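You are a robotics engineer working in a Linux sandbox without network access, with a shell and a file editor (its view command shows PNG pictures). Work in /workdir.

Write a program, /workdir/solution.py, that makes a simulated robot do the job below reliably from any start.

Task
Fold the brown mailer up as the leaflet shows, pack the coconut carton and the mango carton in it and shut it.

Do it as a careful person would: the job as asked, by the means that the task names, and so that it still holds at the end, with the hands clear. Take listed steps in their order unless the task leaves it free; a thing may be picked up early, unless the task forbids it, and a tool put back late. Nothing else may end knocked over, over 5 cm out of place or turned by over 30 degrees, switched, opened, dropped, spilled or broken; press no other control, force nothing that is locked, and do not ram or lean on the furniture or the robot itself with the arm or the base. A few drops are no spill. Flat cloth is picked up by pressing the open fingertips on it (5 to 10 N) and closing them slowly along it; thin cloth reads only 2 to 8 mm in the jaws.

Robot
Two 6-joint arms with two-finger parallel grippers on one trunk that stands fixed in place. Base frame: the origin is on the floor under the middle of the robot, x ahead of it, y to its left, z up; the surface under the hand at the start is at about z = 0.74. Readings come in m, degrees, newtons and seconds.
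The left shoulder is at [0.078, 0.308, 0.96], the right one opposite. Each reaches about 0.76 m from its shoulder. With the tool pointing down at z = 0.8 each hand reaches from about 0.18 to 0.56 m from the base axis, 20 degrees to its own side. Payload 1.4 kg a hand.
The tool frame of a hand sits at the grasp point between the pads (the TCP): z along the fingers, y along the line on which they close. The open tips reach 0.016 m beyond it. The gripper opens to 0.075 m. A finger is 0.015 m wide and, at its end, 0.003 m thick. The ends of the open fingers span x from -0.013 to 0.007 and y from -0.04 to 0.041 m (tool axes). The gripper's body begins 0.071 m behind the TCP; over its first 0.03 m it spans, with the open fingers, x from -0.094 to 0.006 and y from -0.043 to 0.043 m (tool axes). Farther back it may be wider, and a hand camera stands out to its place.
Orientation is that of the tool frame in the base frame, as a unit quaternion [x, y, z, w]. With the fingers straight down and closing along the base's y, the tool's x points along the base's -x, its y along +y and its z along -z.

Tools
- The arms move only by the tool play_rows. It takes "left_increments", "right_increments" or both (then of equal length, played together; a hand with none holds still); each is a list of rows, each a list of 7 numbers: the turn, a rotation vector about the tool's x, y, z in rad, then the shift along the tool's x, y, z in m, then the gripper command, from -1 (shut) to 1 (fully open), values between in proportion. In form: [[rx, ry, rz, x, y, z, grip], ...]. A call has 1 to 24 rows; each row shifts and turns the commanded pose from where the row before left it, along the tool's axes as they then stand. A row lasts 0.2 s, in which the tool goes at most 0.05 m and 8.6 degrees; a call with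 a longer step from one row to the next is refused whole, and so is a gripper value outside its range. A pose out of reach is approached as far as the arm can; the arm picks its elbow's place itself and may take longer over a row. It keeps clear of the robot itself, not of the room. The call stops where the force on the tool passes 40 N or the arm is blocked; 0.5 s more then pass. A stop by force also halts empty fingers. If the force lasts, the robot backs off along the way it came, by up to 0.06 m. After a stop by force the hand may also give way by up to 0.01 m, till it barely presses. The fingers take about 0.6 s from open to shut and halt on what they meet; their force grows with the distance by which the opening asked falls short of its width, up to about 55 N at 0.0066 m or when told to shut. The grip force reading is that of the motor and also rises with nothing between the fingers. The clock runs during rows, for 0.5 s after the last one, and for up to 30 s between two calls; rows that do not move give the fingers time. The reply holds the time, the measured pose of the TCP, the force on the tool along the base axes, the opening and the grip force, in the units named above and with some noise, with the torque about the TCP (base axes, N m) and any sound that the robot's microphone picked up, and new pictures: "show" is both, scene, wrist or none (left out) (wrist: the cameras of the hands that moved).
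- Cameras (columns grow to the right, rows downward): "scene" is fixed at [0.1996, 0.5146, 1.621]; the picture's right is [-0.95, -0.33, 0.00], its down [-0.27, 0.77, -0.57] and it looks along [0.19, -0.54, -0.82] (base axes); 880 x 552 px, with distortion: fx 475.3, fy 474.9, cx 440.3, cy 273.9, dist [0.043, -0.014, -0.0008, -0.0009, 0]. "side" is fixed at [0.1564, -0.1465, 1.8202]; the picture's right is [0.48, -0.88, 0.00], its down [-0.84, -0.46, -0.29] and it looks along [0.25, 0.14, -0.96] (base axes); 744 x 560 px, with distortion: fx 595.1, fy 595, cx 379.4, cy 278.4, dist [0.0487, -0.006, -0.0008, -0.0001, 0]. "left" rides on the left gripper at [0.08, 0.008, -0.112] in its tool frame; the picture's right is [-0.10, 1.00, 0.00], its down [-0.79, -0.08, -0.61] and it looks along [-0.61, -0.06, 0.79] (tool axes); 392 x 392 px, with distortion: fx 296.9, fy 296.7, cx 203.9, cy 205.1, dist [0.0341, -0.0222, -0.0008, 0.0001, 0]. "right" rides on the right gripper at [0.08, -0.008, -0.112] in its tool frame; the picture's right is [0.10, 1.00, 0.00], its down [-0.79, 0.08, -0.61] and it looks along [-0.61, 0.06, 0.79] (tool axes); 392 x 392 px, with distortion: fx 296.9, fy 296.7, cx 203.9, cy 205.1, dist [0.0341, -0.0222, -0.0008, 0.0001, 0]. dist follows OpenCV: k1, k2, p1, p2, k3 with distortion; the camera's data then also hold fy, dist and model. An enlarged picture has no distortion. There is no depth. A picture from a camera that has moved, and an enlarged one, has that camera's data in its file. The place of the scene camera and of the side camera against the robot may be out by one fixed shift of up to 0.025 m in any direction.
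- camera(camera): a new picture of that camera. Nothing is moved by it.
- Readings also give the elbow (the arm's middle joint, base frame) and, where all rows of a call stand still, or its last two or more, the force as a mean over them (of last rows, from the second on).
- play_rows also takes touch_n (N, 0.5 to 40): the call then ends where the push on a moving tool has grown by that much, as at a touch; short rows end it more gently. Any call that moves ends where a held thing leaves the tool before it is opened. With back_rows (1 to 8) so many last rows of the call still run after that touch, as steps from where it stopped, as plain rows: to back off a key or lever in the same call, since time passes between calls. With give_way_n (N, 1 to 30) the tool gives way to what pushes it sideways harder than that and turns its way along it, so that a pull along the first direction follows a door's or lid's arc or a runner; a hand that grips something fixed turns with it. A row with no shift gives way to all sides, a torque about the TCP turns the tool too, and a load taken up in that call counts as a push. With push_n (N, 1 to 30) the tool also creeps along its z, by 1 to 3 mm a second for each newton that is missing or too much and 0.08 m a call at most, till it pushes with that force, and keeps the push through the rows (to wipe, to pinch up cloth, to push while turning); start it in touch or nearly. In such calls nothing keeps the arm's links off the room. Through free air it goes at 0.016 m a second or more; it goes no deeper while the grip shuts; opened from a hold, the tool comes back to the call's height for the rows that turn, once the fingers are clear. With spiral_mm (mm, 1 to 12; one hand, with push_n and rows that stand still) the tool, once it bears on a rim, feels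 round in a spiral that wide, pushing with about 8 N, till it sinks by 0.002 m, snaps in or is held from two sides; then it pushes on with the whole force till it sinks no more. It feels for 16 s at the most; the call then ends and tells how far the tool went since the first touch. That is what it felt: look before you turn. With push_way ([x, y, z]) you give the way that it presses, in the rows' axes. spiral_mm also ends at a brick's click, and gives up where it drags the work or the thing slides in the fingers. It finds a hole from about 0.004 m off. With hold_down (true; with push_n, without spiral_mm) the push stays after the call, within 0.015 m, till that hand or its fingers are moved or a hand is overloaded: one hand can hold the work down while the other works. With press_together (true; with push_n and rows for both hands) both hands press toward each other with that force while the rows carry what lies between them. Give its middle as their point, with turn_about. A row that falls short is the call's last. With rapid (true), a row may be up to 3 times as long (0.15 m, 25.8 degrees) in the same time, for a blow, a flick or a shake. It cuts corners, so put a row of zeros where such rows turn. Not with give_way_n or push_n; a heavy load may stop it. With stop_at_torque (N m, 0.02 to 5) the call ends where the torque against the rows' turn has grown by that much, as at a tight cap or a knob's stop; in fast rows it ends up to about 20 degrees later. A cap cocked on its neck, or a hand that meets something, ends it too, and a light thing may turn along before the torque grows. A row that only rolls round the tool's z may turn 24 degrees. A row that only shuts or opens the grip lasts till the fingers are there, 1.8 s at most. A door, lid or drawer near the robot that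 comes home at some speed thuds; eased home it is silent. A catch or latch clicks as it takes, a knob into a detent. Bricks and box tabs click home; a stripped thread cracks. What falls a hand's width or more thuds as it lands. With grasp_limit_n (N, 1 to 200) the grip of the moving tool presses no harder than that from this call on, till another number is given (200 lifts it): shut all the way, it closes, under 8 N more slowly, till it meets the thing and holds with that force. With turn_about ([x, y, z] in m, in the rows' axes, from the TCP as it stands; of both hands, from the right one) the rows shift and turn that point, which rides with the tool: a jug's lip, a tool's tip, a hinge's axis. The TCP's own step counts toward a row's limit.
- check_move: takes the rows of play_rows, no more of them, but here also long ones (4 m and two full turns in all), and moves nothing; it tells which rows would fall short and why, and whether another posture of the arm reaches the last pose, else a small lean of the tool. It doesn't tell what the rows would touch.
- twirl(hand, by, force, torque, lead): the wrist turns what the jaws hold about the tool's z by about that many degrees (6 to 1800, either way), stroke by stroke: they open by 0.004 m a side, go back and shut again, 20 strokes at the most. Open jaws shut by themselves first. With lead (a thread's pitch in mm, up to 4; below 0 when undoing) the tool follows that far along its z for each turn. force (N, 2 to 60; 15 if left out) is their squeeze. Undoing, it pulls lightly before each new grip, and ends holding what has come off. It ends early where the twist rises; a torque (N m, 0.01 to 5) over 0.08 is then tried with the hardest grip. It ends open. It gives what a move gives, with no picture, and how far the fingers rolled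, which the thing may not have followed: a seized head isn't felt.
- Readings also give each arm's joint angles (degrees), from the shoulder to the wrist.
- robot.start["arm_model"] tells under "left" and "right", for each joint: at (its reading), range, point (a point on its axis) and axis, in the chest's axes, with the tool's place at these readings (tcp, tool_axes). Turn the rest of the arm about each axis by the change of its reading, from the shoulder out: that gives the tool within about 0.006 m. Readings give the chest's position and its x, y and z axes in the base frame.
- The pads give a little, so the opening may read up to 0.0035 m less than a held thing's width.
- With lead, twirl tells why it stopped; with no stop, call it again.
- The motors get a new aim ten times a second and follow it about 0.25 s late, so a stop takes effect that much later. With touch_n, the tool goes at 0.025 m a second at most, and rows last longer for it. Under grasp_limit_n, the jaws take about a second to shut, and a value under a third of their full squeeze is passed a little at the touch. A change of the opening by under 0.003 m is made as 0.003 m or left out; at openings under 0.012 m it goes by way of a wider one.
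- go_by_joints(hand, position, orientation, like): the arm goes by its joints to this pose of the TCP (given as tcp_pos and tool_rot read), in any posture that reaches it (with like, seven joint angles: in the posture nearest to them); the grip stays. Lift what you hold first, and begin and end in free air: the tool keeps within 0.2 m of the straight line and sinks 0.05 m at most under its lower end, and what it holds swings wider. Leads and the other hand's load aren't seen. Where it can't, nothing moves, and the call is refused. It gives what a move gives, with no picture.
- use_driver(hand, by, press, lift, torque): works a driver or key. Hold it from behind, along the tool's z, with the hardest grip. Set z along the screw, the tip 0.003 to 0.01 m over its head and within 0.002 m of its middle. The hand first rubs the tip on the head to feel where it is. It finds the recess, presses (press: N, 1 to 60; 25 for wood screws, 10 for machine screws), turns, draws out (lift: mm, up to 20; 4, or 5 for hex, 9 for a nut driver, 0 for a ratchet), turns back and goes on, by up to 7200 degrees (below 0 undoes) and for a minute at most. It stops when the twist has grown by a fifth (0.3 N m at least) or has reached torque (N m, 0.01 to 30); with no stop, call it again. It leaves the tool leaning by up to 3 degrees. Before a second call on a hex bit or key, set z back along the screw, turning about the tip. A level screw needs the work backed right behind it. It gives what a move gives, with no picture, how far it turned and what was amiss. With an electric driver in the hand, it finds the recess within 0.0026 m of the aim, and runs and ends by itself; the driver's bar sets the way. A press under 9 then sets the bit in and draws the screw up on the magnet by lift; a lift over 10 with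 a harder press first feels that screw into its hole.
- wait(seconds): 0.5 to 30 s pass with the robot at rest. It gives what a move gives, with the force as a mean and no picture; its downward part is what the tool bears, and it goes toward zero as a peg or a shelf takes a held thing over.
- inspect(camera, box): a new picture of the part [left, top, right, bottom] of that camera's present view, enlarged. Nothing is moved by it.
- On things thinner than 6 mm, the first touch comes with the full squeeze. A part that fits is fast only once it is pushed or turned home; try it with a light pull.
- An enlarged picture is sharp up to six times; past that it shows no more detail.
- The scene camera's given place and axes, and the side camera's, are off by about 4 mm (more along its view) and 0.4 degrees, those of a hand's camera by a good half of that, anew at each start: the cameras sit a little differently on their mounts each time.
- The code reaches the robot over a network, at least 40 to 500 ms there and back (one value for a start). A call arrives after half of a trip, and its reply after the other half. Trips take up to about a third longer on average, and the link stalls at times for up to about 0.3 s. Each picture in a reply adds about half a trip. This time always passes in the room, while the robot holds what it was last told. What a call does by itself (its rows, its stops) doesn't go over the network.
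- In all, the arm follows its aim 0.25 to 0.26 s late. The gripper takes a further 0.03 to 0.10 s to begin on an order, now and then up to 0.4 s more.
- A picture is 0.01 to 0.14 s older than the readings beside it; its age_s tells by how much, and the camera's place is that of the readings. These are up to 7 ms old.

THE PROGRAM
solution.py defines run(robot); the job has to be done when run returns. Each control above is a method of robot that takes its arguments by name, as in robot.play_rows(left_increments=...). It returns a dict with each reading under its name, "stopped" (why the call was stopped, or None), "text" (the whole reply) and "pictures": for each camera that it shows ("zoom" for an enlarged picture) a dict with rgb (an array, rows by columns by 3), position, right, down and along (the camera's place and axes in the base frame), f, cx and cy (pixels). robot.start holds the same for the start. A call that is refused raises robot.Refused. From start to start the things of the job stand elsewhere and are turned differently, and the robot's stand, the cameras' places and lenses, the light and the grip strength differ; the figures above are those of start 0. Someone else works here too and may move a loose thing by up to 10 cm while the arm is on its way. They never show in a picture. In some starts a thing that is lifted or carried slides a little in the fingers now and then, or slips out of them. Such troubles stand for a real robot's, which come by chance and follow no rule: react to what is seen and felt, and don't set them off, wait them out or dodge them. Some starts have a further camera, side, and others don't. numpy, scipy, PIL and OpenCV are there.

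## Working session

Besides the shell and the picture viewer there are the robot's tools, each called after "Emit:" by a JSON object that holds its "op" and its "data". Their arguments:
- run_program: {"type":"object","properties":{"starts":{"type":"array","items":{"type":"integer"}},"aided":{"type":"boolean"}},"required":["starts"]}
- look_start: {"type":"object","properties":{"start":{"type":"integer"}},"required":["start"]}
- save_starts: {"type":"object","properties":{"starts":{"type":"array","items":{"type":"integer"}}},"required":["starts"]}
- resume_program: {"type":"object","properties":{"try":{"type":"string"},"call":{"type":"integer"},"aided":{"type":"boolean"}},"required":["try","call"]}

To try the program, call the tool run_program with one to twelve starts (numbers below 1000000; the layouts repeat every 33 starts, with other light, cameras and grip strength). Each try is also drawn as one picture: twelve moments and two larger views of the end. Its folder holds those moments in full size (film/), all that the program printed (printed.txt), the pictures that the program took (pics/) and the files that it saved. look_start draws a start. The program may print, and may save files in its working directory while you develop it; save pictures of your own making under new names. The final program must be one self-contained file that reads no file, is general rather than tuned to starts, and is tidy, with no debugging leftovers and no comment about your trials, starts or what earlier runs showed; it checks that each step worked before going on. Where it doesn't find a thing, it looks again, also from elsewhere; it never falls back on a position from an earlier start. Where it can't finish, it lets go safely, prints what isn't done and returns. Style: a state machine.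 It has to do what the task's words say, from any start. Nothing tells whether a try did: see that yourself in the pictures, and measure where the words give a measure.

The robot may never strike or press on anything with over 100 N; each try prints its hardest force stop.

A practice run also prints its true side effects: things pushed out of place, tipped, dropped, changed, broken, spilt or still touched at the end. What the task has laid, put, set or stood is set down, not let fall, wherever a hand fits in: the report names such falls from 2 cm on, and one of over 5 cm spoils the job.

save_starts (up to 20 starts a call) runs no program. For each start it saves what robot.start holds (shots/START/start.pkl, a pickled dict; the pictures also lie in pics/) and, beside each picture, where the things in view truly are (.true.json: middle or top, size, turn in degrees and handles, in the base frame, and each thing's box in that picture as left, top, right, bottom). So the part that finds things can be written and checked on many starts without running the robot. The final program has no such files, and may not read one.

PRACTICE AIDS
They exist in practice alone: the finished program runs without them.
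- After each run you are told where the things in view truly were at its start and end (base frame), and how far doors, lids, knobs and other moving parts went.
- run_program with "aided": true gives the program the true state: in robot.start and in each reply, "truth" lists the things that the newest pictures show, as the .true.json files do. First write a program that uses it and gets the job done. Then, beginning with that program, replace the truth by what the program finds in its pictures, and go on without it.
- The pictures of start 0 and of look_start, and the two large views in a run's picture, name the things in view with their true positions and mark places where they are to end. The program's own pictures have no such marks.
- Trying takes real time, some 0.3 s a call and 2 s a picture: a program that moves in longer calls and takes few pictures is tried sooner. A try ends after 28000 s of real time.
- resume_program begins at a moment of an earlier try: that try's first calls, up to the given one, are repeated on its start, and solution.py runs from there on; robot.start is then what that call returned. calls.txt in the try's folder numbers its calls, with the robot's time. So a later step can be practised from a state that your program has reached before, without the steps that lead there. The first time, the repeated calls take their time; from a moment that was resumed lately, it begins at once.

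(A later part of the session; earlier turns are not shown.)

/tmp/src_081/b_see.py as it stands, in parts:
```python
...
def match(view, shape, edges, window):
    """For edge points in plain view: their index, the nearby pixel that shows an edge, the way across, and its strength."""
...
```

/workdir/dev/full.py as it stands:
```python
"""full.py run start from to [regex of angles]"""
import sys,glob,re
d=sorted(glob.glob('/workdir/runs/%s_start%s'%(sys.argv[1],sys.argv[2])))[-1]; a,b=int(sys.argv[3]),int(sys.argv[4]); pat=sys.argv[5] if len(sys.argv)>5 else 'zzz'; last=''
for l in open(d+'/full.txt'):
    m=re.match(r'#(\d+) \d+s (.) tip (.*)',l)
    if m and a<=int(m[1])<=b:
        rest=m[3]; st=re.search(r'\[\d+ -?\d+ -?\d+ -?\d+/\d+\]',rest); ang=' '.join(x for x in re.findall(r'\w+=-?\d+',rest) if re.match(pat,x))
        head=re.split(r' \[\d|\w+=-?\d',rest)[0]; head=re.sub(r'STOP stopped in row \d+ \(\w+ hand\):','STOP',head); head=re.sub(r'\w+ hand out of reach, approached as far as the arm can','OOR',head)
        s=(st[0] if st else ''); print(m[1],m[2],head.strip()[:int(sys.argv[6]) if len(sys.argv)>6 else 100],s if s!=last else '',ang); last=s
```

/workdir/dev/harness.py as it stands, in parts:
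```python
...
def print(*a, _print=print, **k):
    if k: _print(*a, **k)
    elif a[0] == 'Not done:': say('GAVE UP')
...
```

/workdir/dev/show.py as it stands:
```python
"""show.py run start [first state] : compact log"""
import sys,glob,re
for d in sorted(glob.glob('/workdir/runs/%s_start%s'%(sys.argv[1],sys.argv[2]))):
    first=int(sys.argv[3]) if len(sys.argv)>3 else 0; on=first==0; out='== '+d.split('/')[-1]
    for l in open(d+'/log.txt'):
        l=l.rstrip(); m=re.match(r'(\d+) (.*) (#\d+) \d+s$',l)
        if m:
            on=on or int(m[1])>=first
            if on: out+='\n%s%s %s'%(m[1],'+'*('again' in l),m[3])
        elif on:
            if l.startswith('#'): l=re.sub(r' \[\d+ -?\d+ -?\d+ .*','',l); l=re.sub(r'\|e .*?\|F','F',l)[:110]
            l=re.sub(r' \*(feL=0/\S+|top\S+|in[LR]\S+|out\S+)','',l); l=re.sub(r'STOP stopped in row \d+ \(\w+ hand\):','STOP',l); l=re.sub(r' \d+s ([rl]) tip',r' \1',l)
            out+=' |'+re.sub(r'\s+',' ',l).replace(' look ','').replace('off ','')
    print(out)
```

Emit:
{"op": "run_program", "data": {"starts": [0,14,4,6,10,11,13,15,16,17,20,21], "aided": true}}

```text
start 0: the program ran to its end; ended at 1598 s after 688 calls; force stops 0; side effects: none; picture: runs/081_start0/film.png
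truly, at the start (base frame, m): brown mailer middle [0.341, -0.045, 0.741], turned -112.0 degrees; coconut carton middle [0.597, 0.165, 0.75], turned 138.0 degrees; brown mailer inside top [0.345, -0.047, 0.743], turned -112.0 degrees; mango carton middle [0.528, -0.393, 0.75], turned 57.0 degrees; brown mailer left inner wall middle [0.414, 0.135, 0.741], turned to 0.0 degrees (shut 90.0, open 0.0); brown mailer right inner wall middle [0.269, -0.225, 0.741], turned to 0.0 degrees (shut 90.0, open 0.0); brown mailer left front ear middle [0.304, 0.094, 0.741], turned to -0.0 degrees (shut 90.0, open 0.0); brown mailer left wall top middle [0.401, 0.103, 0.741], turned to 0.0 degrees (shut 90.0, open 0.0); brown mailer right wall top middle [0.282, -0.193, 0.741], turned to 0.0 degrees (shut 90.0, open 0.0); brown mailer left outer wall middle [0.388, 0.071, 0.741], turned to -0.0 degrees (shut 90.0, open 0.0); brown mailer right back ear middle [0.379, -0.184, 0.741], turned to 0.0 degrees (shut 90.0, open 0.0)
truly, at the end (base frame, m): brown mailer middle [0.389, -0.003, 0.741], turned -92.0 degrees; coconut carton middle [0.382, -0.006, 0.753], turned 86.0 degrees; brown mailer inside top [0.393, -0.003, 0.743], turned -92.0 degrees; mango carton middle [0.385, -0.002, 0.774], turned 88.0 degrees
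truly, parts that move: brown mailer left inner wall turns from 90 (shut) to 0 (open) degrees: 0 at the start, 0 to 109.9 on the way, 92.2 at the end; brown mailer right inner wall turns from 90 (shut) to 0 (open) degrees: 0 at the start, 0 to 110.5 on the way, 89.7 at the end; brown mailer left front ear turns from 90 (shut) to 0 (open) degrees: -0 at the start, -48.9 to 155 on the way, 89.5 at the end; brown mailer left wall top turns from 90 (shut) to 0 (open) degrees: 0 at the start, -0.1 to 98.7 on the way, 87.1 at the end; brown mailer right wall top turns from 90 (shut) to 0 (open) degrees: 0 at the start, -0.1 to 99.2 on the way, 89.6 at the end; brown mailer left outer wall turns from 90 (shut) to 0 (open) degrees: -0 at the start, -0 to 90.5 on the way, 89.6 at the end; brown mailer right back ear turns from 90 (shut) to 0 (open) degrees: 0 at the start, 0 to 151 on the way, 89.5 at the end; brown mailer left back ear turns from 90 (shut) to 0 (open) degrees: 0 at the start, 0 to 150.6 on the way, 89.5 at the end

start 14: the program ran to its end; ended at 1449 s after 729 calls; force stops 0; side effects: none; picture: runs/081_start14/film.png
truly, at the start (base frame, m): brown mailer middle [0.429, 0.065, 0.741], turned -57.0 degrees; coconut carton middle [0.427, 0.411, 0.75], turned 165.0 degrees; brown mailer inside top [0.433, 0.067, 0.743], turned -57.0 degrees; mango carton middle [0.641, -0.186, 0.75], turned 29.0 degrees; brown mailer left wall top middle [0.342, 0.198, 0.741], turned to 0.0 degrees (shut 90.0, open 0.0); brown mailer left inner wall middle [0.323, 0.227, 0.741], turned to 0.0 degrees (shut 90.0, open 0.0); brown mailer left front ear middle [0.294, 0.113, 0.741], turned to -0.0 degrees (shut 90.0, open 0.0); brown mailer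 left outer wall middle [0.361, 0.169, 0.741], turned to -0.0 degrees (shut 90.0, open 0.0); brown mailer left back ear middle [0.439, 0.208, 0.741], turned to 0.0 degrees (shut 90.0, open 0.0); brown mailer front wall middle [0.356, 0.017, 0.741], turned to 0.0 degrees (shut 90.0, open 0.0); brown mailer back wall middle [0.503, 0.113, 0.741], turned to -0.0 degrees (shut 90.0, open 0.0); brown mailer left lid wing middle [0.518, 0.249, 0.741], turned to 0.0 degrees (shut 90.0, open 0.0); brown mailer right front ear middle [0.42, -0.079, 0.741], turned to -0.0 degrees (shut 90.0, open 0.0); brown mailer lid middle [0.575, 0.161, 0.741], turned to -0.0 degrees (shut 90.0, open 0.0); brown mailer right outer wall middle [0.498, -0.04, 0.741], turned to -0.0 degrees (shut 90.0, open 0.0); brown mailer right back ear middle [0.565, 0.016, 0.741], turned to 0.0 degrees (shut 90.0, open 0.0)
truly, at the end (base frame, m): brown mailer middle [0.398, 0.001, 0.741], turned -89.0 degrees; coconut carton middle [0.392, 0.003, 0.753], turned 89.0 degrees; brown mailer inside top [0.402, 0.001, 0.743], turned -89.0 degrees; mango carton middle [0.393, 0.004, 0.774], turned -86.0 degrees
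truly, parts that move: brown mailer left wall top turns from 90 (shut) to 0 (open) degrees: 0 at the start, -0.1 to 98.4 on the way, 89.7 at the end; brown mailer left inner wall turns from 90 (shut) to 0 (open) degrees: 0 at the start, 0 to 109.3 on the way, 89.6 at the end; brown mailer left front ear turns from 90 (shut) to 0 (open) degrees: -0 at the start, -47.5 to 152 on the way, 89.5 at the end; brown mailer left outer wall turns from 90 (shut) to 0 (open) degrees: -0 at the start, -0 to 90.5 on the way, 89.6 at the end; brown mailer left back ear turns from 90 (shut) to 0 (open) degrees: 0 at the start, 0 to 148.9 on the way, 89.5 at the end; brown mailer front wall turns from 90 (shut) to 0 (open) degrees: 0 at the start, 0 to 151.8 on the way, 89.3 at the end; brown mailer back wall turns from 90 (shut) to 0 (open) degrees: -0 at the start, -0 to 91.2 on the way, 91 at the end; brown mailer left lid wing turns from 90 (shut) to 0 (open) degrees: 0 at the start, 0 to 160 on the way, 94.5 at the end

start 4: the program ran to its end; ended at 1371 s after 679 calls; force stops 0; side effects: none; picture: runs/081_start4/film.png
truly, at the start (base frame, m): brown mailer middle [0.372, -0.056, 0.741], turned -99.0 degrees; coconut carton middle [0.434, 0.34, 0.75], turned 78.0 degrees; brown mailer inside top [0.376, -0.057, 0.743], turned -99.0 degrees; mango carton middle [0.527, -0.287, 0.75], turned -40.0 degrees; brown mailer left front ear middle [0.304, 0.071, 0.741], turned to -0.0 degrees (shut 90.0, open 0.0); brown mailer left outer wall middle [0.392, 0.067, 0.741], turned to -0.0 degrees (shut 90.0, open 0.0); brown mailer front wall middle [0.285, -0.042, 0.741], turned to 0.0 degrees (shut 90.0, open 0.0); brown mailer left wall top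 middle [0.397, 0.102, 0.741], turned to 0.0 degrees (shut 90.0, open 0.0); brown mailer left inner wall middle [0.402, 0.136, 0.741], turned to 0.0 degrees (shut 90.0, open 0.0); brown mailer left back ear middle [0.476, 0.044, 0.741], turned to 0.0 degrees (shut 90.0, open 0.0); brown mailer right front ear middle [0.269, -0.156, 0.741], turned to -0.0 degrees (shut 90.0, open 0.0); brown mailer back wall middle [0.459, -0.07, 0.741], turned to -0.0 degrees (shut 90.0, open 0.0); brown mailer right inner wall middle [0.342, -0.248, 0.741], turned to 0.0 degrees (shut 90.0, open 0.0); brown mailer right outer wall middle [0.353, -0.18, 0.741], turned to -0.0 degrees (shut 90.0, open 0.0); brown mailer left lid wing middle [0.561, 0.021, 0.741], turned to 0.0 degrees (shut 90.0, open 0.0); brown mailer right wall top middle [0.347, -0.214, 0.741], turned to 0.0 degrees (shut 90.0, open 0.0)
truly, at the end (base frame, m): brown mailer middle [0.386, 0.0, 0.741], turned -89.0 degrees; coconut carton middle [0.378, 0.004, 0.753], turned -92.0 degrees; brown mailer inside top [0.39, 0.0, 0.743], turned -89.0 degrees; mango carton middle [0.383, 0.003, 0.774], turned 92.0 degrees
truly, parts that move: brown mailer left front ear turns from 90 (shut) to 0 (open) degrees: -0 at the start, -44.9 to 154.2 on the way, 89.5 at the end; brown mailer left outer wall turns from 90 (shut) to 0 (open) degrees: -0 at the start, -0 to 90.5 on the way, 89.6 at the end; brown mailer front wall turns from 90 (shut) to 0 (open) degrees: 0 at the start, 0 to 151 on the way, 89.3 at the end; brown mailer left wall top turns from 90 (shut) to 0 (open) degrees: 0 at the start, -0.1 to 98.1 on the way, 89.9 at the end; brown mailer left inner wall turns from 90 (shut) to 0 (open) degrees: 0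 at the start, 0 to 109.7 on the way, 89.5 at the end; brown mailer left back ear turns from 90 (shut) to 0 (open) degrees: 0 at the start, 0 to 149.7 on the way, 89.5 at the end; brown mailer right front ear turns from 90 (shut) to 0 (open) degrees: -0 at the start, -45 to 153.1 on the way, 89.5 at the end; brown mailer back wall turns from 90 (shut) to 0 (open) degrees: -0 at the start, -0 to 91.2 on the way, 91 at the end

start 6: the program ran to its end; ended at 1658 s after 784 calls; force stops 0; side effects: none; picture: runs/081_start6/film.png
truly, at the start (base frame, m): brown mailer middle [0.478, 0.199, 0.741], turned 95.0 degrees; coconut carton middle [0.647, 0.502, 0.75], turned 132.0 degrees; brown mailer inside top [0.474, 0.198, 0.743], turned 95.0 degrees; mango carton middle [0.552, -0.139, 0.75], turned -28.0 degrees; brown mailer right lid wing middle [0.295, 0.289, 0.741], turned to 0.0 degrees (shut 90.0, open 0.0); brown mailer right back ear middle [0.382, 0.306, 0.741], turned to 0.0 degrees (shut 90.0, open 0.0); brown mailer right inner wall middle [0.461, 0.392, 0.741], turned to 0.0 degrees (shut 90.0, open 0.0); brown mailer right wall top middle [0.464, 0.358, 0.741], turned to 0.0 degrees (shut 90.0, open 0.0); brown mailer right outer wall middle [0.467, 0.323, 0.741], turned to -0.0 degrees (shut 90.0, open 0.0); brown mailer tuck flap middle [0.222, 0.177, 0.741], turned to -0.0 degrees (shut 90.0, open 0.0); brown mailer lid middle [0.304, 0.184, 0.741], turned to -0.0 degrees (shut 90.0, open 0.0)
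truly, at the end (base frame, m): brown mailer middle [0.411, -0.001, 0.741], turned -87.0 degrees; coconut carton middle [0.405, 0.003, 0.753], turned 91.0 degrees; brown mailer inside top [0.415, 0.0, 0.743], turned -87.0 degrees; mango carton middle [0.403, 0.002, 0.774], turned 96.0 degrees
truly, parts that move: brown mailer right lid wing turns from 90 (shut) to 0 (open) degrees: 0 at the start, 0 to 156.9 on the way, 92.7 at the end; brown mailer right back ear turns from 90 (shut) to 0 (open) degrees: 0 at the start, 0 to 151.9 on the way, 89.5 at the end; brown mailer right inner wall turns from 90 (shut) to 0 (open) degrees: 0 at the start, 0 to 109.3 on the way, 89.5 at the end; brown mailer right wall top turns from 90 (shut) to 0 (open) degrees: 0 at the start, -0.1 to 99.4 on the way, 89.9 at the end; brown mailer right outer wall turns from 90 (shut) to 0 (open) degrees: -0 at the start, -0 to 90.4 on the way, 89.6 at the end; brown mailer tuck flap turns from 90 (shut) to 0 (open) degrees: -0 at the start, -0.3 to 125.7 on the way, 91 at the end; brown mailer lid turns from 90 (shut) to 0 (open) degrees: -0 at the start, -20.3 to 88.7 on the way, 88.6 at the end; brown mailer back wall turns from 90 (shut) to 0 (open) degrees: -0 at the start, -0 to 91.2 on the way, 91.1 at the end

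start 10: the program ran to its end; ended at 1411 s after 713 calls; force stops 0; side effects: none; picture: runs/081_start10/film.png
truly, at the start (base frame, m): brown mailer middle [0.449, 0.077, 0.741], turned -128.0 degrees; coconut carton middle [0.611, 0.347, 0.75], turned 160.0 degrees; brown mailer inside top [0.452, 0.074, 0.743], turned -128.0 degrees; mango carton middle [0.689, -0.197, 0.75], turned 47.0 degrees; brown mailer left front ear middle [0.453, 0.221, 0.741], turned to -0.0 degrees (shut 90.0, open 0.0); brown mailer right inner wall middle [0.329, -0.076, 0.741], turned to 0.0 degrees (shut 90.0, open 0.0)
truly, at the end (base frame, m): brown mailer middle [0.404, -0.011, 0.741], turned -89.0 degrees; coconut carton middle [0.398, -0.012, 0.753], turned 88.0 degrees; brown mailer inside top [0.408, -0.011, 0.743], turned -89.0 degrees; mango carton middle [0.396, -0.013, 0.774], turned 94.0 degrees
truly, parts that move: brown mailer left front ear turns from 90 (shut) to 0 (open) degrees: -0 at the start, -42.3 to 152.5 on the way, 89.5 at the end; brown mailer right inner wall turns from 90 (shut) to 0 (open) degrees: 0 at the start, 0 to 108.7 on the way, 89.9 at the end; brown mailer left outer wall turns from 90 (shut) to 0 (open) degrees: -0 at the start, -0 to 90.5 on the way, 89.6 at the end; brown mailer front wall turns from 90 (shut) to 0 (open) degrees: 0 at the start, -0.1 to 150.4 on the way, 89.3 at the end; brown mailer left wall top turns from 90 (shut) to 0 (open) degrees: 0 at the start, -0.1 to 98 on the way, 89 at the end; brown mailer left inner wall turns from 90 (shut) to 0 (open) degrees: 0 at the start, 0 to 110 on the way, 90.4 at the end; brown mailer left back ear turns from 90 (shut) to 0 (open) degrees: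 0 at the start, 0 to 150.8 on the way, 89.5 at the end; brown mailer right front ear turns from 90 (shut) to 0 (open) degrees: -0 at the start, -42.6 to 153.2 on the way, 89.5 at the end

start 11: the program ran to its end; ended at 1366 s after 678 calls; force stops 0; side effects: none; picture: runs/081_start11/film.png
truly, at the start (base frame, m): brown mailer middle [0.304, 0.026, 0.741], turned -53.0 degrees; coconut carton middle [0.354, 0.368, 0.75], turned -52.0 degrees; brown mailer inside top [0.307, 0.028, 0.743], turned -53.0 degrees; mango carton middle [0.318, -0.323, 0.75], turned -117.0 degrees; brown mailer right front ear middle [0.304, -0.118, 0.741], turned to -0.0 degrees (shut 90.0, open 0.0); brown mailer right outer wall middle [0.379, -0.074, 0.741], turned to -0.0 degrees (shut 90.0, open 0.0); brown mailer right wall top middle [0.4, -0.102, 0.741], turned to 0.0 degrees (shut 90.0, open 0.0); brown mailer right inner wall middle [0.421, -0.129, 0.741], turned to 0.0 degrees (shut 90.0, open 0.0); brown mailer front wall middle [0.234, -0.027, 0.741], turned to 0.0 degrees (shut 90.0, open 0.0); brown mailer right back ear middle [0.443, -0.014, 0.741], turned to 0.0 degrees (shut 90.0, open 0.0); brown mailer back wall middle [0.375, 0.079, 0.741], turned to -0.0 degrees (shut 90.0, open 0.0); brown mailer left front ear middle [0.166, 0.066, 0.741], turned to -0.0 degrees (shut 90.0, open 0.0); brown mailer right lid wing middle [0.507, 0.047, 0.741], turned to 0.0 degrees (shut 90.0, open 0.0); brown mailer left outer wall middle [0.229, 0.126, 0.741], turned to -0.0 degrees (shut 90.0, open 0.0); brown mailer left lid wing middle [0.381, 0.215, 0.741], turned to 0.0 degrees (shut 90.0, open 0.0); brown mailer lid middle [0.444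, 0.131, 0.741], turned to -0.0 degrees (shut 90.0, open 0.0)
truly, at the end (base frame, m): brown mailer middle [0.375, -0.002, 0.741], turned -86.0 degrees; coconut carton middle [0.371, -0.001, 0.753], turned -86.0 degrees; brown mailer inside top [0.379, -0.001, 0.743], turned -86.0 degrees; mango carton middle [0.368, 0.003, 0.774], turned -84.0 degrees
truly, parts that move: brown mailer right front ear turns from 90 (shut) to 0 (open) degrees: -0 at the start, -43.5 to 151.9 on the way, 89.5 at the end; brown mailer right outer wall turns from 90 (shut) to 0 (open) degrees: -0 at the start, -0 to 90.4 on the way, 89.6 at the end; brown mailer right wall top turns from 90 (shut) to 0 (open) degrees: 0 at the start, -0.1 to 98.3 on the way, 89.4 at the end; brown mailer right inner wall turns from 90 (shut) to 0 (open) degrees: 0 at the start, 0 to 110.1 on the way, 89.9 at the end; brown mailer front wall turns from 90 (shut) to 0 (open) degrees: 0 at the start, 0 to 150.7 on the way, 89.3 at the end; brown mailer right back ear turns from 90 (shut) to 0 (open) degrees: 0 at the start, 0 to 149.9 on the way, 89.5 at the end; brown mailer back wall turns from 90 (shut) to 0 (open) degrees: -0 at the start, -0 to 91.2 on the way, 91 at the end; brown mailer left front ear turns from 90 (shut) to 0 (open) degrees: -0 at the start, -43.4 to 156.2 on the way, 89.5 at the end

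start 13: the program ran to its end; ended at 1401 s after 685 calls; force stops 0; side effects: none; picture: runs/081_start13/film.png
truly, at the start (base frame, m): brown mailer middle [0.358, 0.045, 0.741], turned -161.0 degrees; coconut carton middle [0.395, 0.316, 0.75], turned -37.0 degrees; brown mailer inside top [0.359, 0.042, 0.743], turned -161.0 degrees; mango carton middle [0.389, -0.369, 0.75], turned 75.0 degrees; brown mailer right lid wing middle [0.314, -0.154, 0.741], turned to 0.0 degrees (shut 90.0, open 0.0); brown mailer lid middle [0.414, -0.12, 0.741], turned to -0.0 degrees (shut 90.0, open 0.0); brown mailer tuck flap middle [0.441, -0.198, 0.741], turned to -0.0 degrees (shut 90.0, open 0.0); brown mailer right back ear middle [0.277, -0.074, 0.741], turned to 0.0 degrees (shut 90.0, open 0.0); brown mailer back wall middle [0.386, -0.038, 0.741], turned to -0.0 degrees (shut 90.0, open 0.0); brown mailer left lid wing middle [0.514, -0.086, 0.741], turned to 0.0 degrees (shut 90.0, open 0.0); brown mailer right outer wall middle [0.239, 0.005, 0.741], turned to -0.0 degrees (shut 90.0, open 0.0); brown mailer left back ear middle [0.494, 0.0, 0.741], turned to 0.0 degrees (shut 90.0, open 0.0); brown mailer right wall top middle [0.206, -0.006, 0.741], turned to -0.0 degrees (shut 90.0, open 0.0); brown mailer right inner wall middle [0.174, -0.017, 0.741], turned to -0.0 degrees (shut 90.0, open 0.0); brown mailer left outer wall middle [0.476, 0.086, 0.741], turned to -0.0 degrees (shut 90.0, open 0.0); brown mailer right front ear middle [0.221, 0.09, 0.741], turned to -0.0 degrees (shut 90.0, open 0.0)
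truly, at the end (base frame, m): brown mailer middle [0.404, -0.008, 0.741], turned -90.0 degrees; coconut carton middle [0.396, -0.005, 0.753], turned -94.0 degrees; brown mailer inside top [0.408, -0.008, 0.743], turned -90.0 degrees; mango carton middle [0.4, -0.006, 0.774], turned 91.0 degrees
truly, parts that move: brown mailer right lid wing turns from 90 (shut) to 0 (open) degrees: 0 at the start, -0.1 to 157 on the way, 92.8 at the end; brown mailer lid turns from 90 (shut) to 0 (open) degrees: -0 at the start, -19.6 to 89 on the way, 88.9 at the end; brown mailer tuck flap turns from 90 (shut) to 0 (open) degrees: -0 at the start, -0.5 to 121.7 on the way, 90.7 at the end; brown mailer right back ear turns from 90 (shut) to 0 (open) degrees: 0 at the start, 0 to 150.1 on the way, 89.5 at the end; brown mailer back wall turns from 90 (shut) to 0 (open) degrees: -0 at the start, -0 to 91.2 on the way, 91 at the end; brown mailer left lid wing turns from 90 (shut) to 0 (open) degrees: 0 at the start, 0 to 156.4 on the way, 92.4 at the end; brown mailer right outer wall turns from 90 (shut) to 0 (open) degrees: -0 at the start, -0 to 90.4 on the way, 89.6 at the end; brown mailer left back ear turns from 90 (shut) to 0 (open) degrees: 0 at the start, 0 to 149.6 on the way, 89.5 at the end

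start 15: the program ran to its end; ended at 1419 s after 711 calls; force stops 0; side effects: none; picture: runs/081_start15/film.png
truly, at the start (base frame, m): brown mailer middle [0.457, -0.008, 0.741], turned -36.0 degrees; coconut carton middle [0.318, 0.358, 0.75], turned 64.0 degrees; brown mailer inside top [0.46, -0.005, 0.743], turned -36.0 degrees; mango carton middle [0.378, -0.278, 0.75], turned 22.0 degrees; brown mailer left back ear middle [0.415, 0.13, 0.741], turned to 0.0 degrees (shut 90.0, open 0.0); brown mailer left inner wall middle [0.3, 0.106, 0.741], turned to 0.0 degrees (shut 90.0, open 0.0); brown mailer left wall top middle [0.328, 0.086, 0.741], turned to 0.0 degrees (shut 90.0, open 0.0); brown mailer left outer wall middle [0.356, 0.065, 0.741], turned to -0.0 degrees (shut 90.0, open 0.0); brown mailer front wall middle [0.406, -0.079, 0.741], turned to 0.0 degrees (shut 90.0, open 0.0); brown mailer left front ear middle [0.313, -0.011, 0.741], turned to -0.0 degrees (shut 90.0, open 0.0); brown mailer left lid wing middle [0.474, 0.195, 0.741], turned to 0.0 degrees (shut 90.0, open 0.0); brown mailer back wall middle [0.509, 0.064, 0.741], turned to -0.0 degrees (shut 90.0, open 0.0); brown mailer right front ear middle [0.5, -0.145, 0.741], turned to -0.0 degrees (shut 90.0, open 0.0); brown mailer lid middle [0.559, 0.134, 0.741], turned to -0.0 degrees (shut 90.0, open 0.0); brown mailer right outer wall middle [0.559, -0.081, 0.741], turned to -0.0 degrees (shut 90.0, open 0.0); brown mailer tuck flap middle [0.608, 0.201, 0.741], turned to -0.0 degrees (shut 90.0, open 0.0)
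truly, at the end (base frame, m): brown mailer middle [0.393, 0.009, 0.741], turned -85.0 degrees; coconut carton middle [0.389, 0.011, 0.753], turned -87.0 degrees; brown mailer inside top [0.397, 0.009, 0.743], turned -85.0 degrees; mango carton middle [0.385, 0.004, 0.774], turned 97.0 degrees
truly, parts that move: brown mailer left back ear turns from 90 (shut) to 0 (open) degrees: 0 at the start, 0 to 152.9 on the way, 89.5 at the end; brown mailer left inner wall turns from 90 (shut) to 0 (open) degrees: 0 at the start, 0 to 109.8 on the way, 89.6 at the end; brown mailer left wall top turns from 90 (shut) to 0 (open) degrees: 0 at the start, -0.1 to 98.1 on the way, 89.7 at the end; brown mailer left outer wall turns from 90 (shut) to 0 (open) degrees: -0 at the start, -0 to 90.5 on the way, 89.6 at the end; brown mailer front wall turns from 90 (shut) to 0 (open) degrees: 0 at the start, 0 to 152.1 on the way, 89.3 at the end; brown mailer left front ear turns from 90 (shut) to 0 (open) degrees: -0 at the start, -48.8 to 156 on the way, 89.5 at the end; brown mailer left lid wing turns from 90 (shut) to 0 (open) degrees: 0 at the start, 0 to 156.6 on the way, 92.5 at the end; brown mailer back wall turns from 90 (shut) to 0 (open) degrees: -0 at the start, -0 to 91.2 on the way, 91 at the end

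start 16: the program ran to its end; ended at 1599 s after 744 calls; force stops 0; side effects: none; picture: runs/081_start16/film.png
truly, at the start (base frame, m): brown mailer middle [0.381, -0.052, 0.741], turned 122.0 degrees; coconut carton middle [0.45, 0.292, 0.75], turned -111.0 degrees; brown mailer inside top [0.378, -0.054, 0.743], turned 122.0 degrees; mango carton middle [0.532, -0.333, 0.75], turned 126.0 degrees; brown mailer right wall top middle [0.298, 0.084, 0.741], turned to 0.0 degrees (shut 90.0, open 0.0); brown mailer right outer wall middle [0.316, 0.054, 0.741], turned to -0.0 degrees (shut 90.0, open 0.0); brown mailer right inner wall middle [0.28, 0.113, 0.741], turned to 0.0 degrees (shut 90.0, open 0.0); brown mailer right front ear middle [0.395, 0.091, 0.741], turned to -0.0 degrees (shut 90.0, open 0.0); brown mailer right back ear middle [0.247, 0.0, 0.741], turned to 0.0 degrees (shut 90.0, open 0.0); brown mailer front wall middle [0.456, -0.006, 0.741], turned to 0.0 degrees (shut 90.0, open 0.0); brown mailer back wall middle [0.306, -0.098, 0.741], turned to -0.0 degrees (shut 90.0, open 0.0); brown mailer right lid wing middle [0.177, -0.054, 0.741], turned to 0.0 degrees (shut 90.0, open 0.0); brown mailer lid middle [0.233, -0.144, 0.741], turned to -0.0 degrees (shut 90.0, open 0.0); brown mailer left front ear middle [0.515, -0.105, 0.741], turned to -0.0 degrees (shut 90.0, open 0.0); brown mailer left outer wall middle [0.447, -0.159, 0.741], turned to -0.0 degrees (shut 90.0, open 0.0); brown mailer left back ear middle [0.368, -0.196, 0.741], turned to 0.0 degrees (shut 90.0, open 0.0)
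truly, at the end (base frame, m): brown mailer middle [0.4, 0.0, 0.741], turned -89.0 degrees; coconut carton middle [0.392, 0.002, 0.753], turned 87.0 degrees; brown mailer inside top [0.404, 0.0, 0.743], turned -89.0 degrees; mango carton middle [0.394, 0.002, 0.774], turned -88.0 degrees
truly, parts that move: brown mailer right wall top turns from 90 (shut) to 0 (open) degrees: 0 at the start, -0.1 to 99.2 on the way, 90.3 at the end; brown mailer right outer wall turns from 90 (shut) to 0 (open) degrees: -0 at the start, -0 to 90.4 on the way, 89.6 at the end; brown mailer right inner wall turns from 90 (shut) to 0 (open) degrees: 0 at the start, 0 to 101.7 on the way, 89.1 at the end; brown mailer right front ear turns from 90 (shut) to 0 (open) degrees: -0 at the start, -41.4 to 155.2 on the way, 89.5 at the end; brown mailer right back ear turns from 90 (shut) to 0 (open) degrees: 0 at the start, 0 to 151.7 on the way, 89.5 at the end; brown mailer front wall turns from 90 (shut) to 0 (open) degrees: 0 at the start, 0 to 150.1 on the way, 89.3 at the end; brown mailer back wall turns from 90 (shut) to 0 (open) degrees: -0 at the start, -0 to 91.2 on the way, 91 at the end; brown mailer right lid wing turns from 90 (shut) to 0 (open) degrees: 0 at the start, 0 to 156 on the way, 92.2 at the end

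start 17: the program ran to its end; ended at 1414 s after 721 calls; force stops 1, the hardest at 40 N; side effects: none; picture: runs/081_start17/film.png
truly, at the start (base frame, m): brown mailer middle [0.5, 0.099, 0.741], turned -138.0 degrees; coconut carton middle [0.509, 0.397, 0.75], turned -109.0 degrees; brown mailer inside top [0.503, 0.096, 0.743], turned -138.0 degrees; mango carton middle [0.509, -0.285, 0.75], turned 100.0 degrees; brown mailer right inner wall middle [0.356, -0.031, 0.741], turned to 0.0 degrees (shut 90.0, open 0.0); brown mailer right wall top middle [0.382, -0.008, 0.741], turned to 0.0 degrees (shut 90.0, open 0.0); brown mailer right outer wall middle [0.408, 0.015, 0.741], turned to -0.0 degrees (shut 90.0, open 0.0); brown mailer right back ear middle [0.473, -0.042, 0.741], turned to 0.0 degrees (shut 90.0, open 0.0); brown mailer right front ear middle [0.357, 0.086, 0.741], turned to -0.0 degrees (shut 90.0, open 0.0); brown mailer right lid wing middle [0.539, -0.101, 0.741], turned to 0.0 degrees (shut 90.0, open 0.0); brown mailer back wall middle [0.559, 0.033, 0.741], turned to -0.0 degrees (shut 90.0, open 0.0); brown mailer front wall middle [0.442, 0.164, 0.741], turned to 0.0 degrees (shut 90.0, open 0.0); brown mailer lid middle [0.617, -0.031, 0.741], turned to -0.0 degrees (shut 90.0, open 0.0); brown mailer tuck flap middle [0.672, -0.092, 0.741], turned to -0.0 degrees (shut 90.0, open 0.0); brown mailer left back ear middle [0.644, 0.111, 0.741], turned to 0.0 degrees (shut 90.0, open 0.0); brown mailer left outer wall middle [0.593, 0.183, 0.741], turned to -0.0 degrees (shut 90.0, open 0.0)
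truly, at the end (base frame, m): brown mailer middle [0.393, 0.001, 0.741], turned -89.0 degrees; coconut carton middle [0.386, 0.004, 0.753], turned 88.0 degrees; brown mailer inside top [0.397, 0.002, 0.743], turned -89.0 degrees; mango carton middle [0.389, 0.002, 0.774], turned -87.0 degrees
truly, parts that move: brown mailer right inner wall turns from 90 (shut) to 0 (open) degrees: 0 at the start, 0 to 101.5 on the way, 89.8 at the end; brown mailer right wall top turns from 90 (shut) to 0 (open) degrees: 0 at the start, -0.1 to 99.1 on the way, 89.6 at the end; brown mailer right outer wall turns from 90 (shut) to 0 (open) degrees: -0 at the start, -0.4 to 90.4 on the way, 89.6 at the end; brown mailer right back ear turns from 90 (shut) to 0 (open) degrees: 0 at the start, 0 to 151.5 on the way, 89.5 at the end; brown mailer right front ear turns from 90 (shut) to 0 (open) degrees: -0 at the start, -43.6 to 154 on the way, 89.5 at the end; brown mailer right lid wing turns from 90 (shut) to 0 (open) degrees: 0 at the start, 0 to 157.6 on the way, 93.1 at the end; brown mailer back wall turns from 90 (shut) to 0 (open) degrees: -0 at the start, -0 to 91.2 on the way, 91 at the end; brown mailer front wall turns from 90 (shut) to 0 (open) degrees: 0 at the start, 0 to 150.7 on the way, 89.3 at the end

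start 20: the program ran to its end; ended at 1386 s after 689 calls; force stops 0; side effects: none; picture: runs/081_start20/film.png
truly, at the start (base frame, m): brown mailer middle [0.413, 0.069, 0.741], turned -86.0 degrees; coconut carton middle [0.592, 0.334, 0.75], turned -135.0 degrees; brown mailer inside top [0.417, 0.069, 0.743], turned -86.0 degrees; mango carton middle [0.618, -0.177, 0.75], turned -88.0 degrees; brown mailer left inner wall middle [0.4, 0.262, 0.741], turned to 0.0 degrees (shut 90.0, open 0.0); brown mailer right inner wall middle [0.426, -0.125, 0.741], turned to 0.0 degrees (shut 90.0, open 0.0); brown mailer left wall top middle [0.402, 0.228, 0.741], turned to 0.0 degrees (shut 90.0, open 0.0); brown mailer left front ear middle [0.319, 0.177, 0.741], turned to -0.0 degrees (shut 90.0, open 0.0); brown mailer right wall top middle [0.424, -0.091, 0.741], turned to 0.0 degrees (shut 90.0, open 0.0); brown mailer left outer wall middle [0.404, 0.193, 0.741], turned to -0.0 degrees (shut 90.0, open 0.0); brown mailer right front ear middle [0.334, -0.052, 0.741], turned to -0.0 degrees (shut 90.0, open 0.0)
truly, at the end (base frame, m): brown mailer middle [0.407, -0.009, 0.741], turned -88.0 degrees; coconut carton middle [0.402, -0.008, 0.753], turned 89.0 degrees; brown mailer inside top [0.411, -0.009, 0.743], turned -88.0 degrees; mango carton middle [0.397, -0.012, 0.774], turned 94.0 degrees
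truly, parts that move: brown mailer left inner wall turns from 90 (shut) to 0 (open) degrees: 0 at the start, 0 to 109.5 on the way, 89.7 at the end; brown mailer right inner wall turns from 90 (shut) to 0 (open) degrees: 0 at the start, 0 to 106.3 on the way, 90.6 at the end; brown mailer left wall top turns from 90 (shut) to 0 (open) degrees: 0 at the start, -0.1 to 98.7 on the way, 89.7 at the end; brown mailer left front ear turns from 90 (shut) to 0 (open) degrees: -0 at the start, -45 to 152 on the way, 89.5 at the end; brown mailer right wall top turns from 90 (shut) to 0 (open) degrees: 0 at the start, -0.1 to 99 on the way, 88.8 at the end; brown mailer left outer wall turns from 90 (shut) to 0 (open) degrees: -0 at the start, -0 to 90.4 on the way, 89.6 at the end; brown mailer right front ear turns from 90 (shut) to 0 (open) degrees: -0 at the start, -45.1 to 151.3 on the way, 89.5 at the end; brown mailer left back ear turns from 90 (shut) to 0 (open) degrees: 0 at the start, 0 to 149.8 on the way, 89.5 at the end

start 21: the program ran to its end; ended at 1553 s after 762 calls; force stops 0; side effects: none; picture: runs/081_start21/film.png
truly, at the start (base frame, m): brown mailer middle [0.45, 0.111, 0.741], turned -179.0 degrees; coconut carton middle [0.434, 0.392, 0.75], turned 65.0 degrees; brown mailer inside top [0.45, 0.107, 0.743], turned -179.0 degrees; mango carton middle [0.397, -0.295, 0.75], turned -126.0 degrees; brown mailer right lid wing middle [0.347, -0.065, 0.741], turned to 0.0 degrees (shut 90.0, open 0.0); brown mailer right back ear middle [0.336, 0.023, 0.741], turned to 0.0 degrees (shut 90.0, open 0.0); brown mailer right inner wall middle [0.256, 0.108, 0.741], turned to 0.0 degrees (shut 90.0, open 0.0); brown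 mailer right wall top middle [0.29, 0.108, 0.741], turned to 0.0 degrees (shut 90.0, open 0.0); brown mailer right outer wall middle [0.325, 0.109, 0.741], turned to -0.0 degrees (shut 90.0, open 0.0); brown mailer lid middle [0.453, -0.063, 0.741], turned to -0.0 degrees (shut 90.0, open 0.0); brown mailer back wall middle [0.451, 0.023, 0.741], turned to -0.0 degrees (shut 90.0, open 0.0); brown mailer tuck flap middle [0.454, -0.146, 0.741], turned to -0.0 degrees (shut 90.0, open 0.0); brown mailer right front ear middle [0.334, 0.196, 0.741], turned to -0.0 degrees (shut 90.0, open 0.0); brown mailer left lid wing middle [0.558, -0.062, 0.741], turned to 0.0 degrees (shut 90.0, open 0.0); brown mailer front wall middle [0.449, 0.199, 0.741], turned to 0.0 degrees (shut 90.0, open 0.0); brown mailer left back ear middle [0.566, 0.026, 0.741], turned to 0.0 degrees (shut 90.0, open 0.0)
truly, at the end (base frame, m): brown mailer middle [0.384, -0.022, 0.741], turned -89.0 degrees; coconut carton middle [0.376, -0.014, 0.753], turned -94.0 degrees; mango carton middle [0.381, -0.019, 0.774], turned -87.0 degrees
truly, parts that move: brown mailer right lid wing turns from 90 (shut) to 0 (open) degrees: 0 at the start, 0 to 157.3 on the way, 92.9 at the end; brown mailer right back ear turns from 90 (shut) to 0 (open) degrees: 0 at the start, 0 to 152.3 on the way, 89.5 at the end; brown mailer right inner wall turns from 90 (shut) to 0 (open) degrees: 0 at the start, 0 to 110.1 on the way, 93.3 at the end; brown mailer right wall top turns from 90 (shut) to 0 (open) degrees: 0 at the start, -0.1 to 98.2 on the way, 86 at the end; brown mailer right outer wall turns from 90 (shut) to 0 (open) degrees: -0 at the start, -0 to 90.4 on the way, 89.6 at the end; brown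 mailer lid turns from 90 (shut) to 0 (open) degrees: -0 at the start, -19.2 to 89.6 on the way, 89.4 at the end; brown mailer back wall turns from 90 (shut) to 0 (open) degrees: -0 at the start, -0 to 91.2 on the way, 91 at the end; brown mailer tuck flap turns from 90 (shut) to 0 (open) degrees: -0 at the start, -0.6 to 122.2 on the way, 90.2 at the end
```

```bash
cd /workdir; cat > dev/sumup.py <<'E'
"""sumup.py run : retries, troubles and end states"""
import sys,glob,re
for d in sorted(glob.glob('/workdir/runs/%s_start*'%sys.argv[1])):
    L=open(d+'/log.txt').read().split('\n'); out=[]; st=''
    for l in L:
        m=re.match(r'(\d+) (.*) (#\d+) \d+s$',l)
        if m:
            st=m[1]
            if 'again' in l: out.append(f'{st}+{m[3]}')
        elif 'TROUBLE' in l: out.append(f'[{st}: {l.strip()[8:60]} {l.split()[-1]}]')
        elif 'STOP' in l and 'left the tool' not in l: out.append(f'<{st} STOP {l.split()[0]}>')
        elif l.startswith(('DONE','GAVE','Trace','FAILED')): out.append(l[:4])
        if l.startswith(('23 ','24 ')): pass
    ang={}
    for l in open(d+'/full.txt'): ang.update(re.findall(r'(\w+)=(-?\d+)',l))
    print(d.split('start')[-1],' '.join(out),'|',' '.join(f'{k}={v}' for k,v in sorted(ang.items()) if abs(int(v)-90)>1))
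E
python dev/sumup.py 081
```

```text
0 [1: something is in the left hand's way #41 #41] 1+#43 DONE | inL=92 topL=87 wL=95 wR=93
10 DONE | wL=92 wR=92
11 DONE | inL=88 wL=93 wR=94
13 5+#204 DONE | wL=92 wR=93
14 [1: something is in the right hand's way #41 #41] 1+#44 [19: the mango carton isn't in the hand #527 #527] 19+#539 DONE | wL=94 wR=92
15 DONE | wL=92 wR=93
16 DONE | wL=93 wR=92
17 <5 STOP #198> [5: stopped in row 8 (left hand): the force on the tool  #198] 5+#212 DONE | lid=88 wL=92 wR=93
20 DONE | wL=92 wR=93
21 24+#685 25+#713 24+#722 25+#749 DONE | inR=93 topR=86 wL=92 wR=93
4 DONE | wL=92 wR=93
6 16+#508 DONE | inL=86 topL=94 wL=93 wR=93
```

```bash
cd /workdir; python dev/full.py 081 0 33 50 zzz 100; python dev/full.py 081 14 33 44 zzz 100; python dev/full.py 081 14 520 528 zzz 100;  python dev/full.py 081 17 192 199 'front|fe' 100; python dev/show.py 081 21 15 | cut -c1-500; python dev/show.py 081 6 15 | head -5 | cut -c1-500;  python dev/show.py 081 0 15 | head -4| cut -c1-500
```

```text
33 r 599 -116 221 |e 2 -1 1 |F 2 0 1 |g 75 [341 -45 1 -112/0] 
35 l -275 71 101 |e 3 1 1 |F 1 -2 0 |g 75  
37 l -293 157 52 |e -1 -2 -1 |F -0 1 1 |g 75  
38 l -291 158 32 |e 1 -1 -2 |F -0 2 -0 |g 75  
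39 l -293 161 36 |e -1 2 2 |F 1 -4 0 |g 75  
40 l -291 156 32 |e 2 -2 -2 |F 1 -2 0 |g 75  
41 l -294 163 39 |e -2 5 5 |F 1 -4 0 |g 75  
42 l -293 163 94 |e -1 4 4 |F -0 -3 0 |g 75  
43 l -436 -521 221 |e 2 0 1 |F -0 0 -0 |g 75  
45 l -274 72 101 |e 3 2 1 |F 1 1 2 |g 75  
47 l -292 159 54 |e 0 1 1 |F 0 1 1 |g 75  
48 l -291 160 36 |e 2 2 2 |F -1 -0 1 |g 75  
49 l -293 159 33 |e -1 0 -1 |F -1 4 -0 |g 75  
33 r 275 -694 220 |e -2 1 0 |F 0 -0 -2 |g 75 [429 65 1 -57/0] 
35 r 266 -100 100 |e -2 -1 -0 |F -3 -4 -0 |g 75  
37 r 330 38 58 |e 0 -1 5 |F -2 -1 1 |g 75  
38 r 329 38 31 |e -1 -0 -3 |F 0 -0 1 |g 75  
39 r 332 40 35 |e 2 1 1 |F -2 -2 -1 |g 75  
40 r 327 35 29 |e -3 -3 -5 |F 2 4 -2 |g 75  
41 r 329 34 29 |e -1 -4 -5 |F -1 -1 -0 |g 75  
42 r 334 44 86 |e 5 6 -4 |F -0 0 -1 |g 75  
43 r 277 -696 218 |e 0 -0 -2 |F 1 -1 1 |g 75  
44 r 275 -694 218 |e -2 1 -2 |F 1 -3 -0 |g 75  
520 r 383 47 35 |e -1 -0 1 |F 0 -0 1 |g 75 [388 3 1 -88/0] 
522 r 382 47 9 |e -2 -1 1 |F 0 0 1 |g 75  
523 r 383 48 7 |e -2 0 -1 |F -0 -3 1 |g 45  
524 r 382 47 40 |e -2 -1 -0 |F 1 -0 -2 |g 45  
525 r 269 -25 38 |e -1 -0 -2 |F -1 2 -2 |g 45  
526 r 181 -21 40 |e 1 -1 0 |F 1 0 0 |g 35 STOP the held thing left the tool; the comma  
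527 r 181 -20 40 |e 1 -0 0 |F -0 1 -0 |g 20  
528 r 180 -21 40 |e 0 -1 0 |F 0 0 -1 |g 6  
192 r 28 -102 99 |e 4 0 -1 |F -1 2 -0 |g 50 |O -2 -1 24 [403 0 1 -93/0] feR=9 front=11
193 r 24 -101 18 |e -0 1 -1 |F 1 -0 1 |g 50 |O -1 -0 24  feR=9 front=11
194 r 23 -102 11 |e -1 1 -1 |F 1 0 2 |g 50 |O -1 -2 24  feR=9 front=11
195 r 20 -84 33 |e -4 -1 0 |F -0 -6 -1 |g 48 |O -2 0 24 [404 0 1 -93/0] feR=9 front=29
196 r 20 -62 54 |e -4 0 0 |F 0 -6 -1 |g 38 |O -3 0 24 [405 0 1 -93/0] feR=9 front=62
197 r 22 -30 59 |e -2 6 1 |F -0 -5 0 |g 30 |O -1 -0 23  feR=9 front=101
198 r 20 -15 53 |e -4 -6 6 |F -0 0 0 |g 30 STOP the force on the tool passed its limit a [409 -1 1 -92/0] feR=2 front=117
199 r 18 -22 52 |e -2 -6 -1 |F 0 0 2 |g 30  feR=4 front=112
== 081_start21
15 #394 |#409 r 88 25 24 F 0 -1 2 |g 10 STOP the held thing left the tool; the  |#419 r 88 27 14 F -2 -1 15 |g 14 heard: click, click |L [375 -2 -90] -1 0 -0.3 a0.68 beL=75/74
16 #430 |L [375 -5 -91] -0 1 -1.1 a0.70 outL=45/? inL=-5/8 topL=15/5
17 #456 |#473 l -89 24 18 F 1 -1 0 |g 10 STOP the held thing left the tool; the  |#475 l -89 23 15 F -2 -3 10 |g 10 heard: click, click |L [378 -2 -91] -1 4 0.1 a0.65 outL=85/90 back=89/?
18 #494 | took coconut left (0, 0) gap 45.1 |L [381 -3 -87] -0 4 -0.6 a0.65
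19 #520 | took mango right (0, 0) gap 45.0 |R [384 -11 -88] 0 -3 0.2 a0.51!
20 #544 |R [384 -12 -88] 0 -4 0.0 a0.50! |L [386 -8 -88] 0 -0 -0.3 a0.69 |L [386 -7 -88] 0 0 0.3 a0.70 wL=87/92
21 #573 |L [386 -8 -88] 0 -0 -0.1 a0.64 |R [386 -7 -88] 1 1 -0.8 a0.57! |R [386 -7 -88] 1 1 -0.9 a0.59 wR=93/93
22 #607 |R [388 -7 -88] 1 1 -0.4 a0.59 tuck=65/? lid=-8/-8
23 #622 |L [387 -8 -87] 0 0 -0.2 a0.64 |R [387 -9 -87] 1 1 -0.0 a0.63 lid=-8/-8 tuck=66/61 |R [387 -10 -87] 0 -0 0.0 a0.74 lid=89/88 tuck=90/91
24 #665 |R [387 -13 -87] 0 -3 0.1 a0.69 lid=94/89 tuck=83/90
25 #676 |R [387 -13 -87] 1 -4 -0.3 a0.69 lid=86/? tuck=86/?
24+ #685 |L [386 -8 -88] -1 2 -0.6 a0.64 |R [387 -14 -87] 0 -4 0.0 a0.68 lid=93/89 tuck=84/91 |R [387 -13 -87] 1 -4 -0.1 a0.67 lid=95/89 tuck=114/91
25+ #713 |R [387 -13 -87] -0 -4 -0.2 a0.67 lid=86/? tuck=86/?
24+ #722 |L [386 -8 -88] -0 1 -0.6 a0.63 |R [387 -16 -87] 1 -4 -0.2 a0.69 lid=87/89 tuck=85/91 |R [387 -16 -87] 1 -4 0.0 a0.69 lid=94/90 tuck=110/90
25+ #749 |R [387 -16 -87] 1 -4 0.1 a0.68 lid=94/? tuck=84/? |DONE 1536s [384 -22 1 -89/0] beL=90 beR=90 feL=90 feR=90 inL=90 inR=93 outL=90 outR=90 topL=89 topR=86 wL=92 wR=93
== 081_start6
15 #449 |#463 r 88 25 25 F 1 -1 3 |g 10 STOP the held thing left the tool; the |#466 r 90 26 18 F -1 -1 2 |g 9 STOP the held thing left the tool; the |#471 r 90 26 14 F 4 -13 29 |g 9 heard: click, click |L [387 2 -87] -1 0 -1.0 a0.81 beL=70/71
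16 #483 |L [387 -3 -88] -1 -0 -0.7 a0.84 outL=-1/? inL=-4/? topL=6/?
16+ #508 |L [393 -3 -89] 0 -1 -0.5 a0.83 |L [393 -1 -89] -1 1 -0.6 a0.69 outL=42/? inL=-3/15 topL=20/6
17 #545 |#572 l -89 22 15 F -3 -5 18 |g 10 |O -1 0 10 heard: click, click |#574 l -87 24 16 F 0 -0 0 |g 14 |O 0 0 10 left hand out of reach, approached as far as the arm can:  |L [397 4 -86] -1 1 -0.3 a0.65 outL=82/90 back=90/?
== 081_start0
15 #379 |#394 r 89 28 26 F -0 -2 4 |g 8 STOP the held thing left the tool; the  |#407 r 90 22 16 F 1 -4 10 |g 10 heard: click, click |L [374 1 -90] -0 0 -0.2 a0.76 beL=76/74
16 #421 |L [376 -2 -91] -1 1 -0.4 a0.69 outL=45/? inL=-2/10 topL=14/6
17 #444 |#459 l -87 29 26 F -0 -0 1 |g 12 STOP the held thing left the tool; th |#479 l -86 22 13 F -1 -3 17 |g 14 heard: click, click |L [376 0 -94] -0 -0 0.3 a0.67 outL=82/90 back=89/?
```

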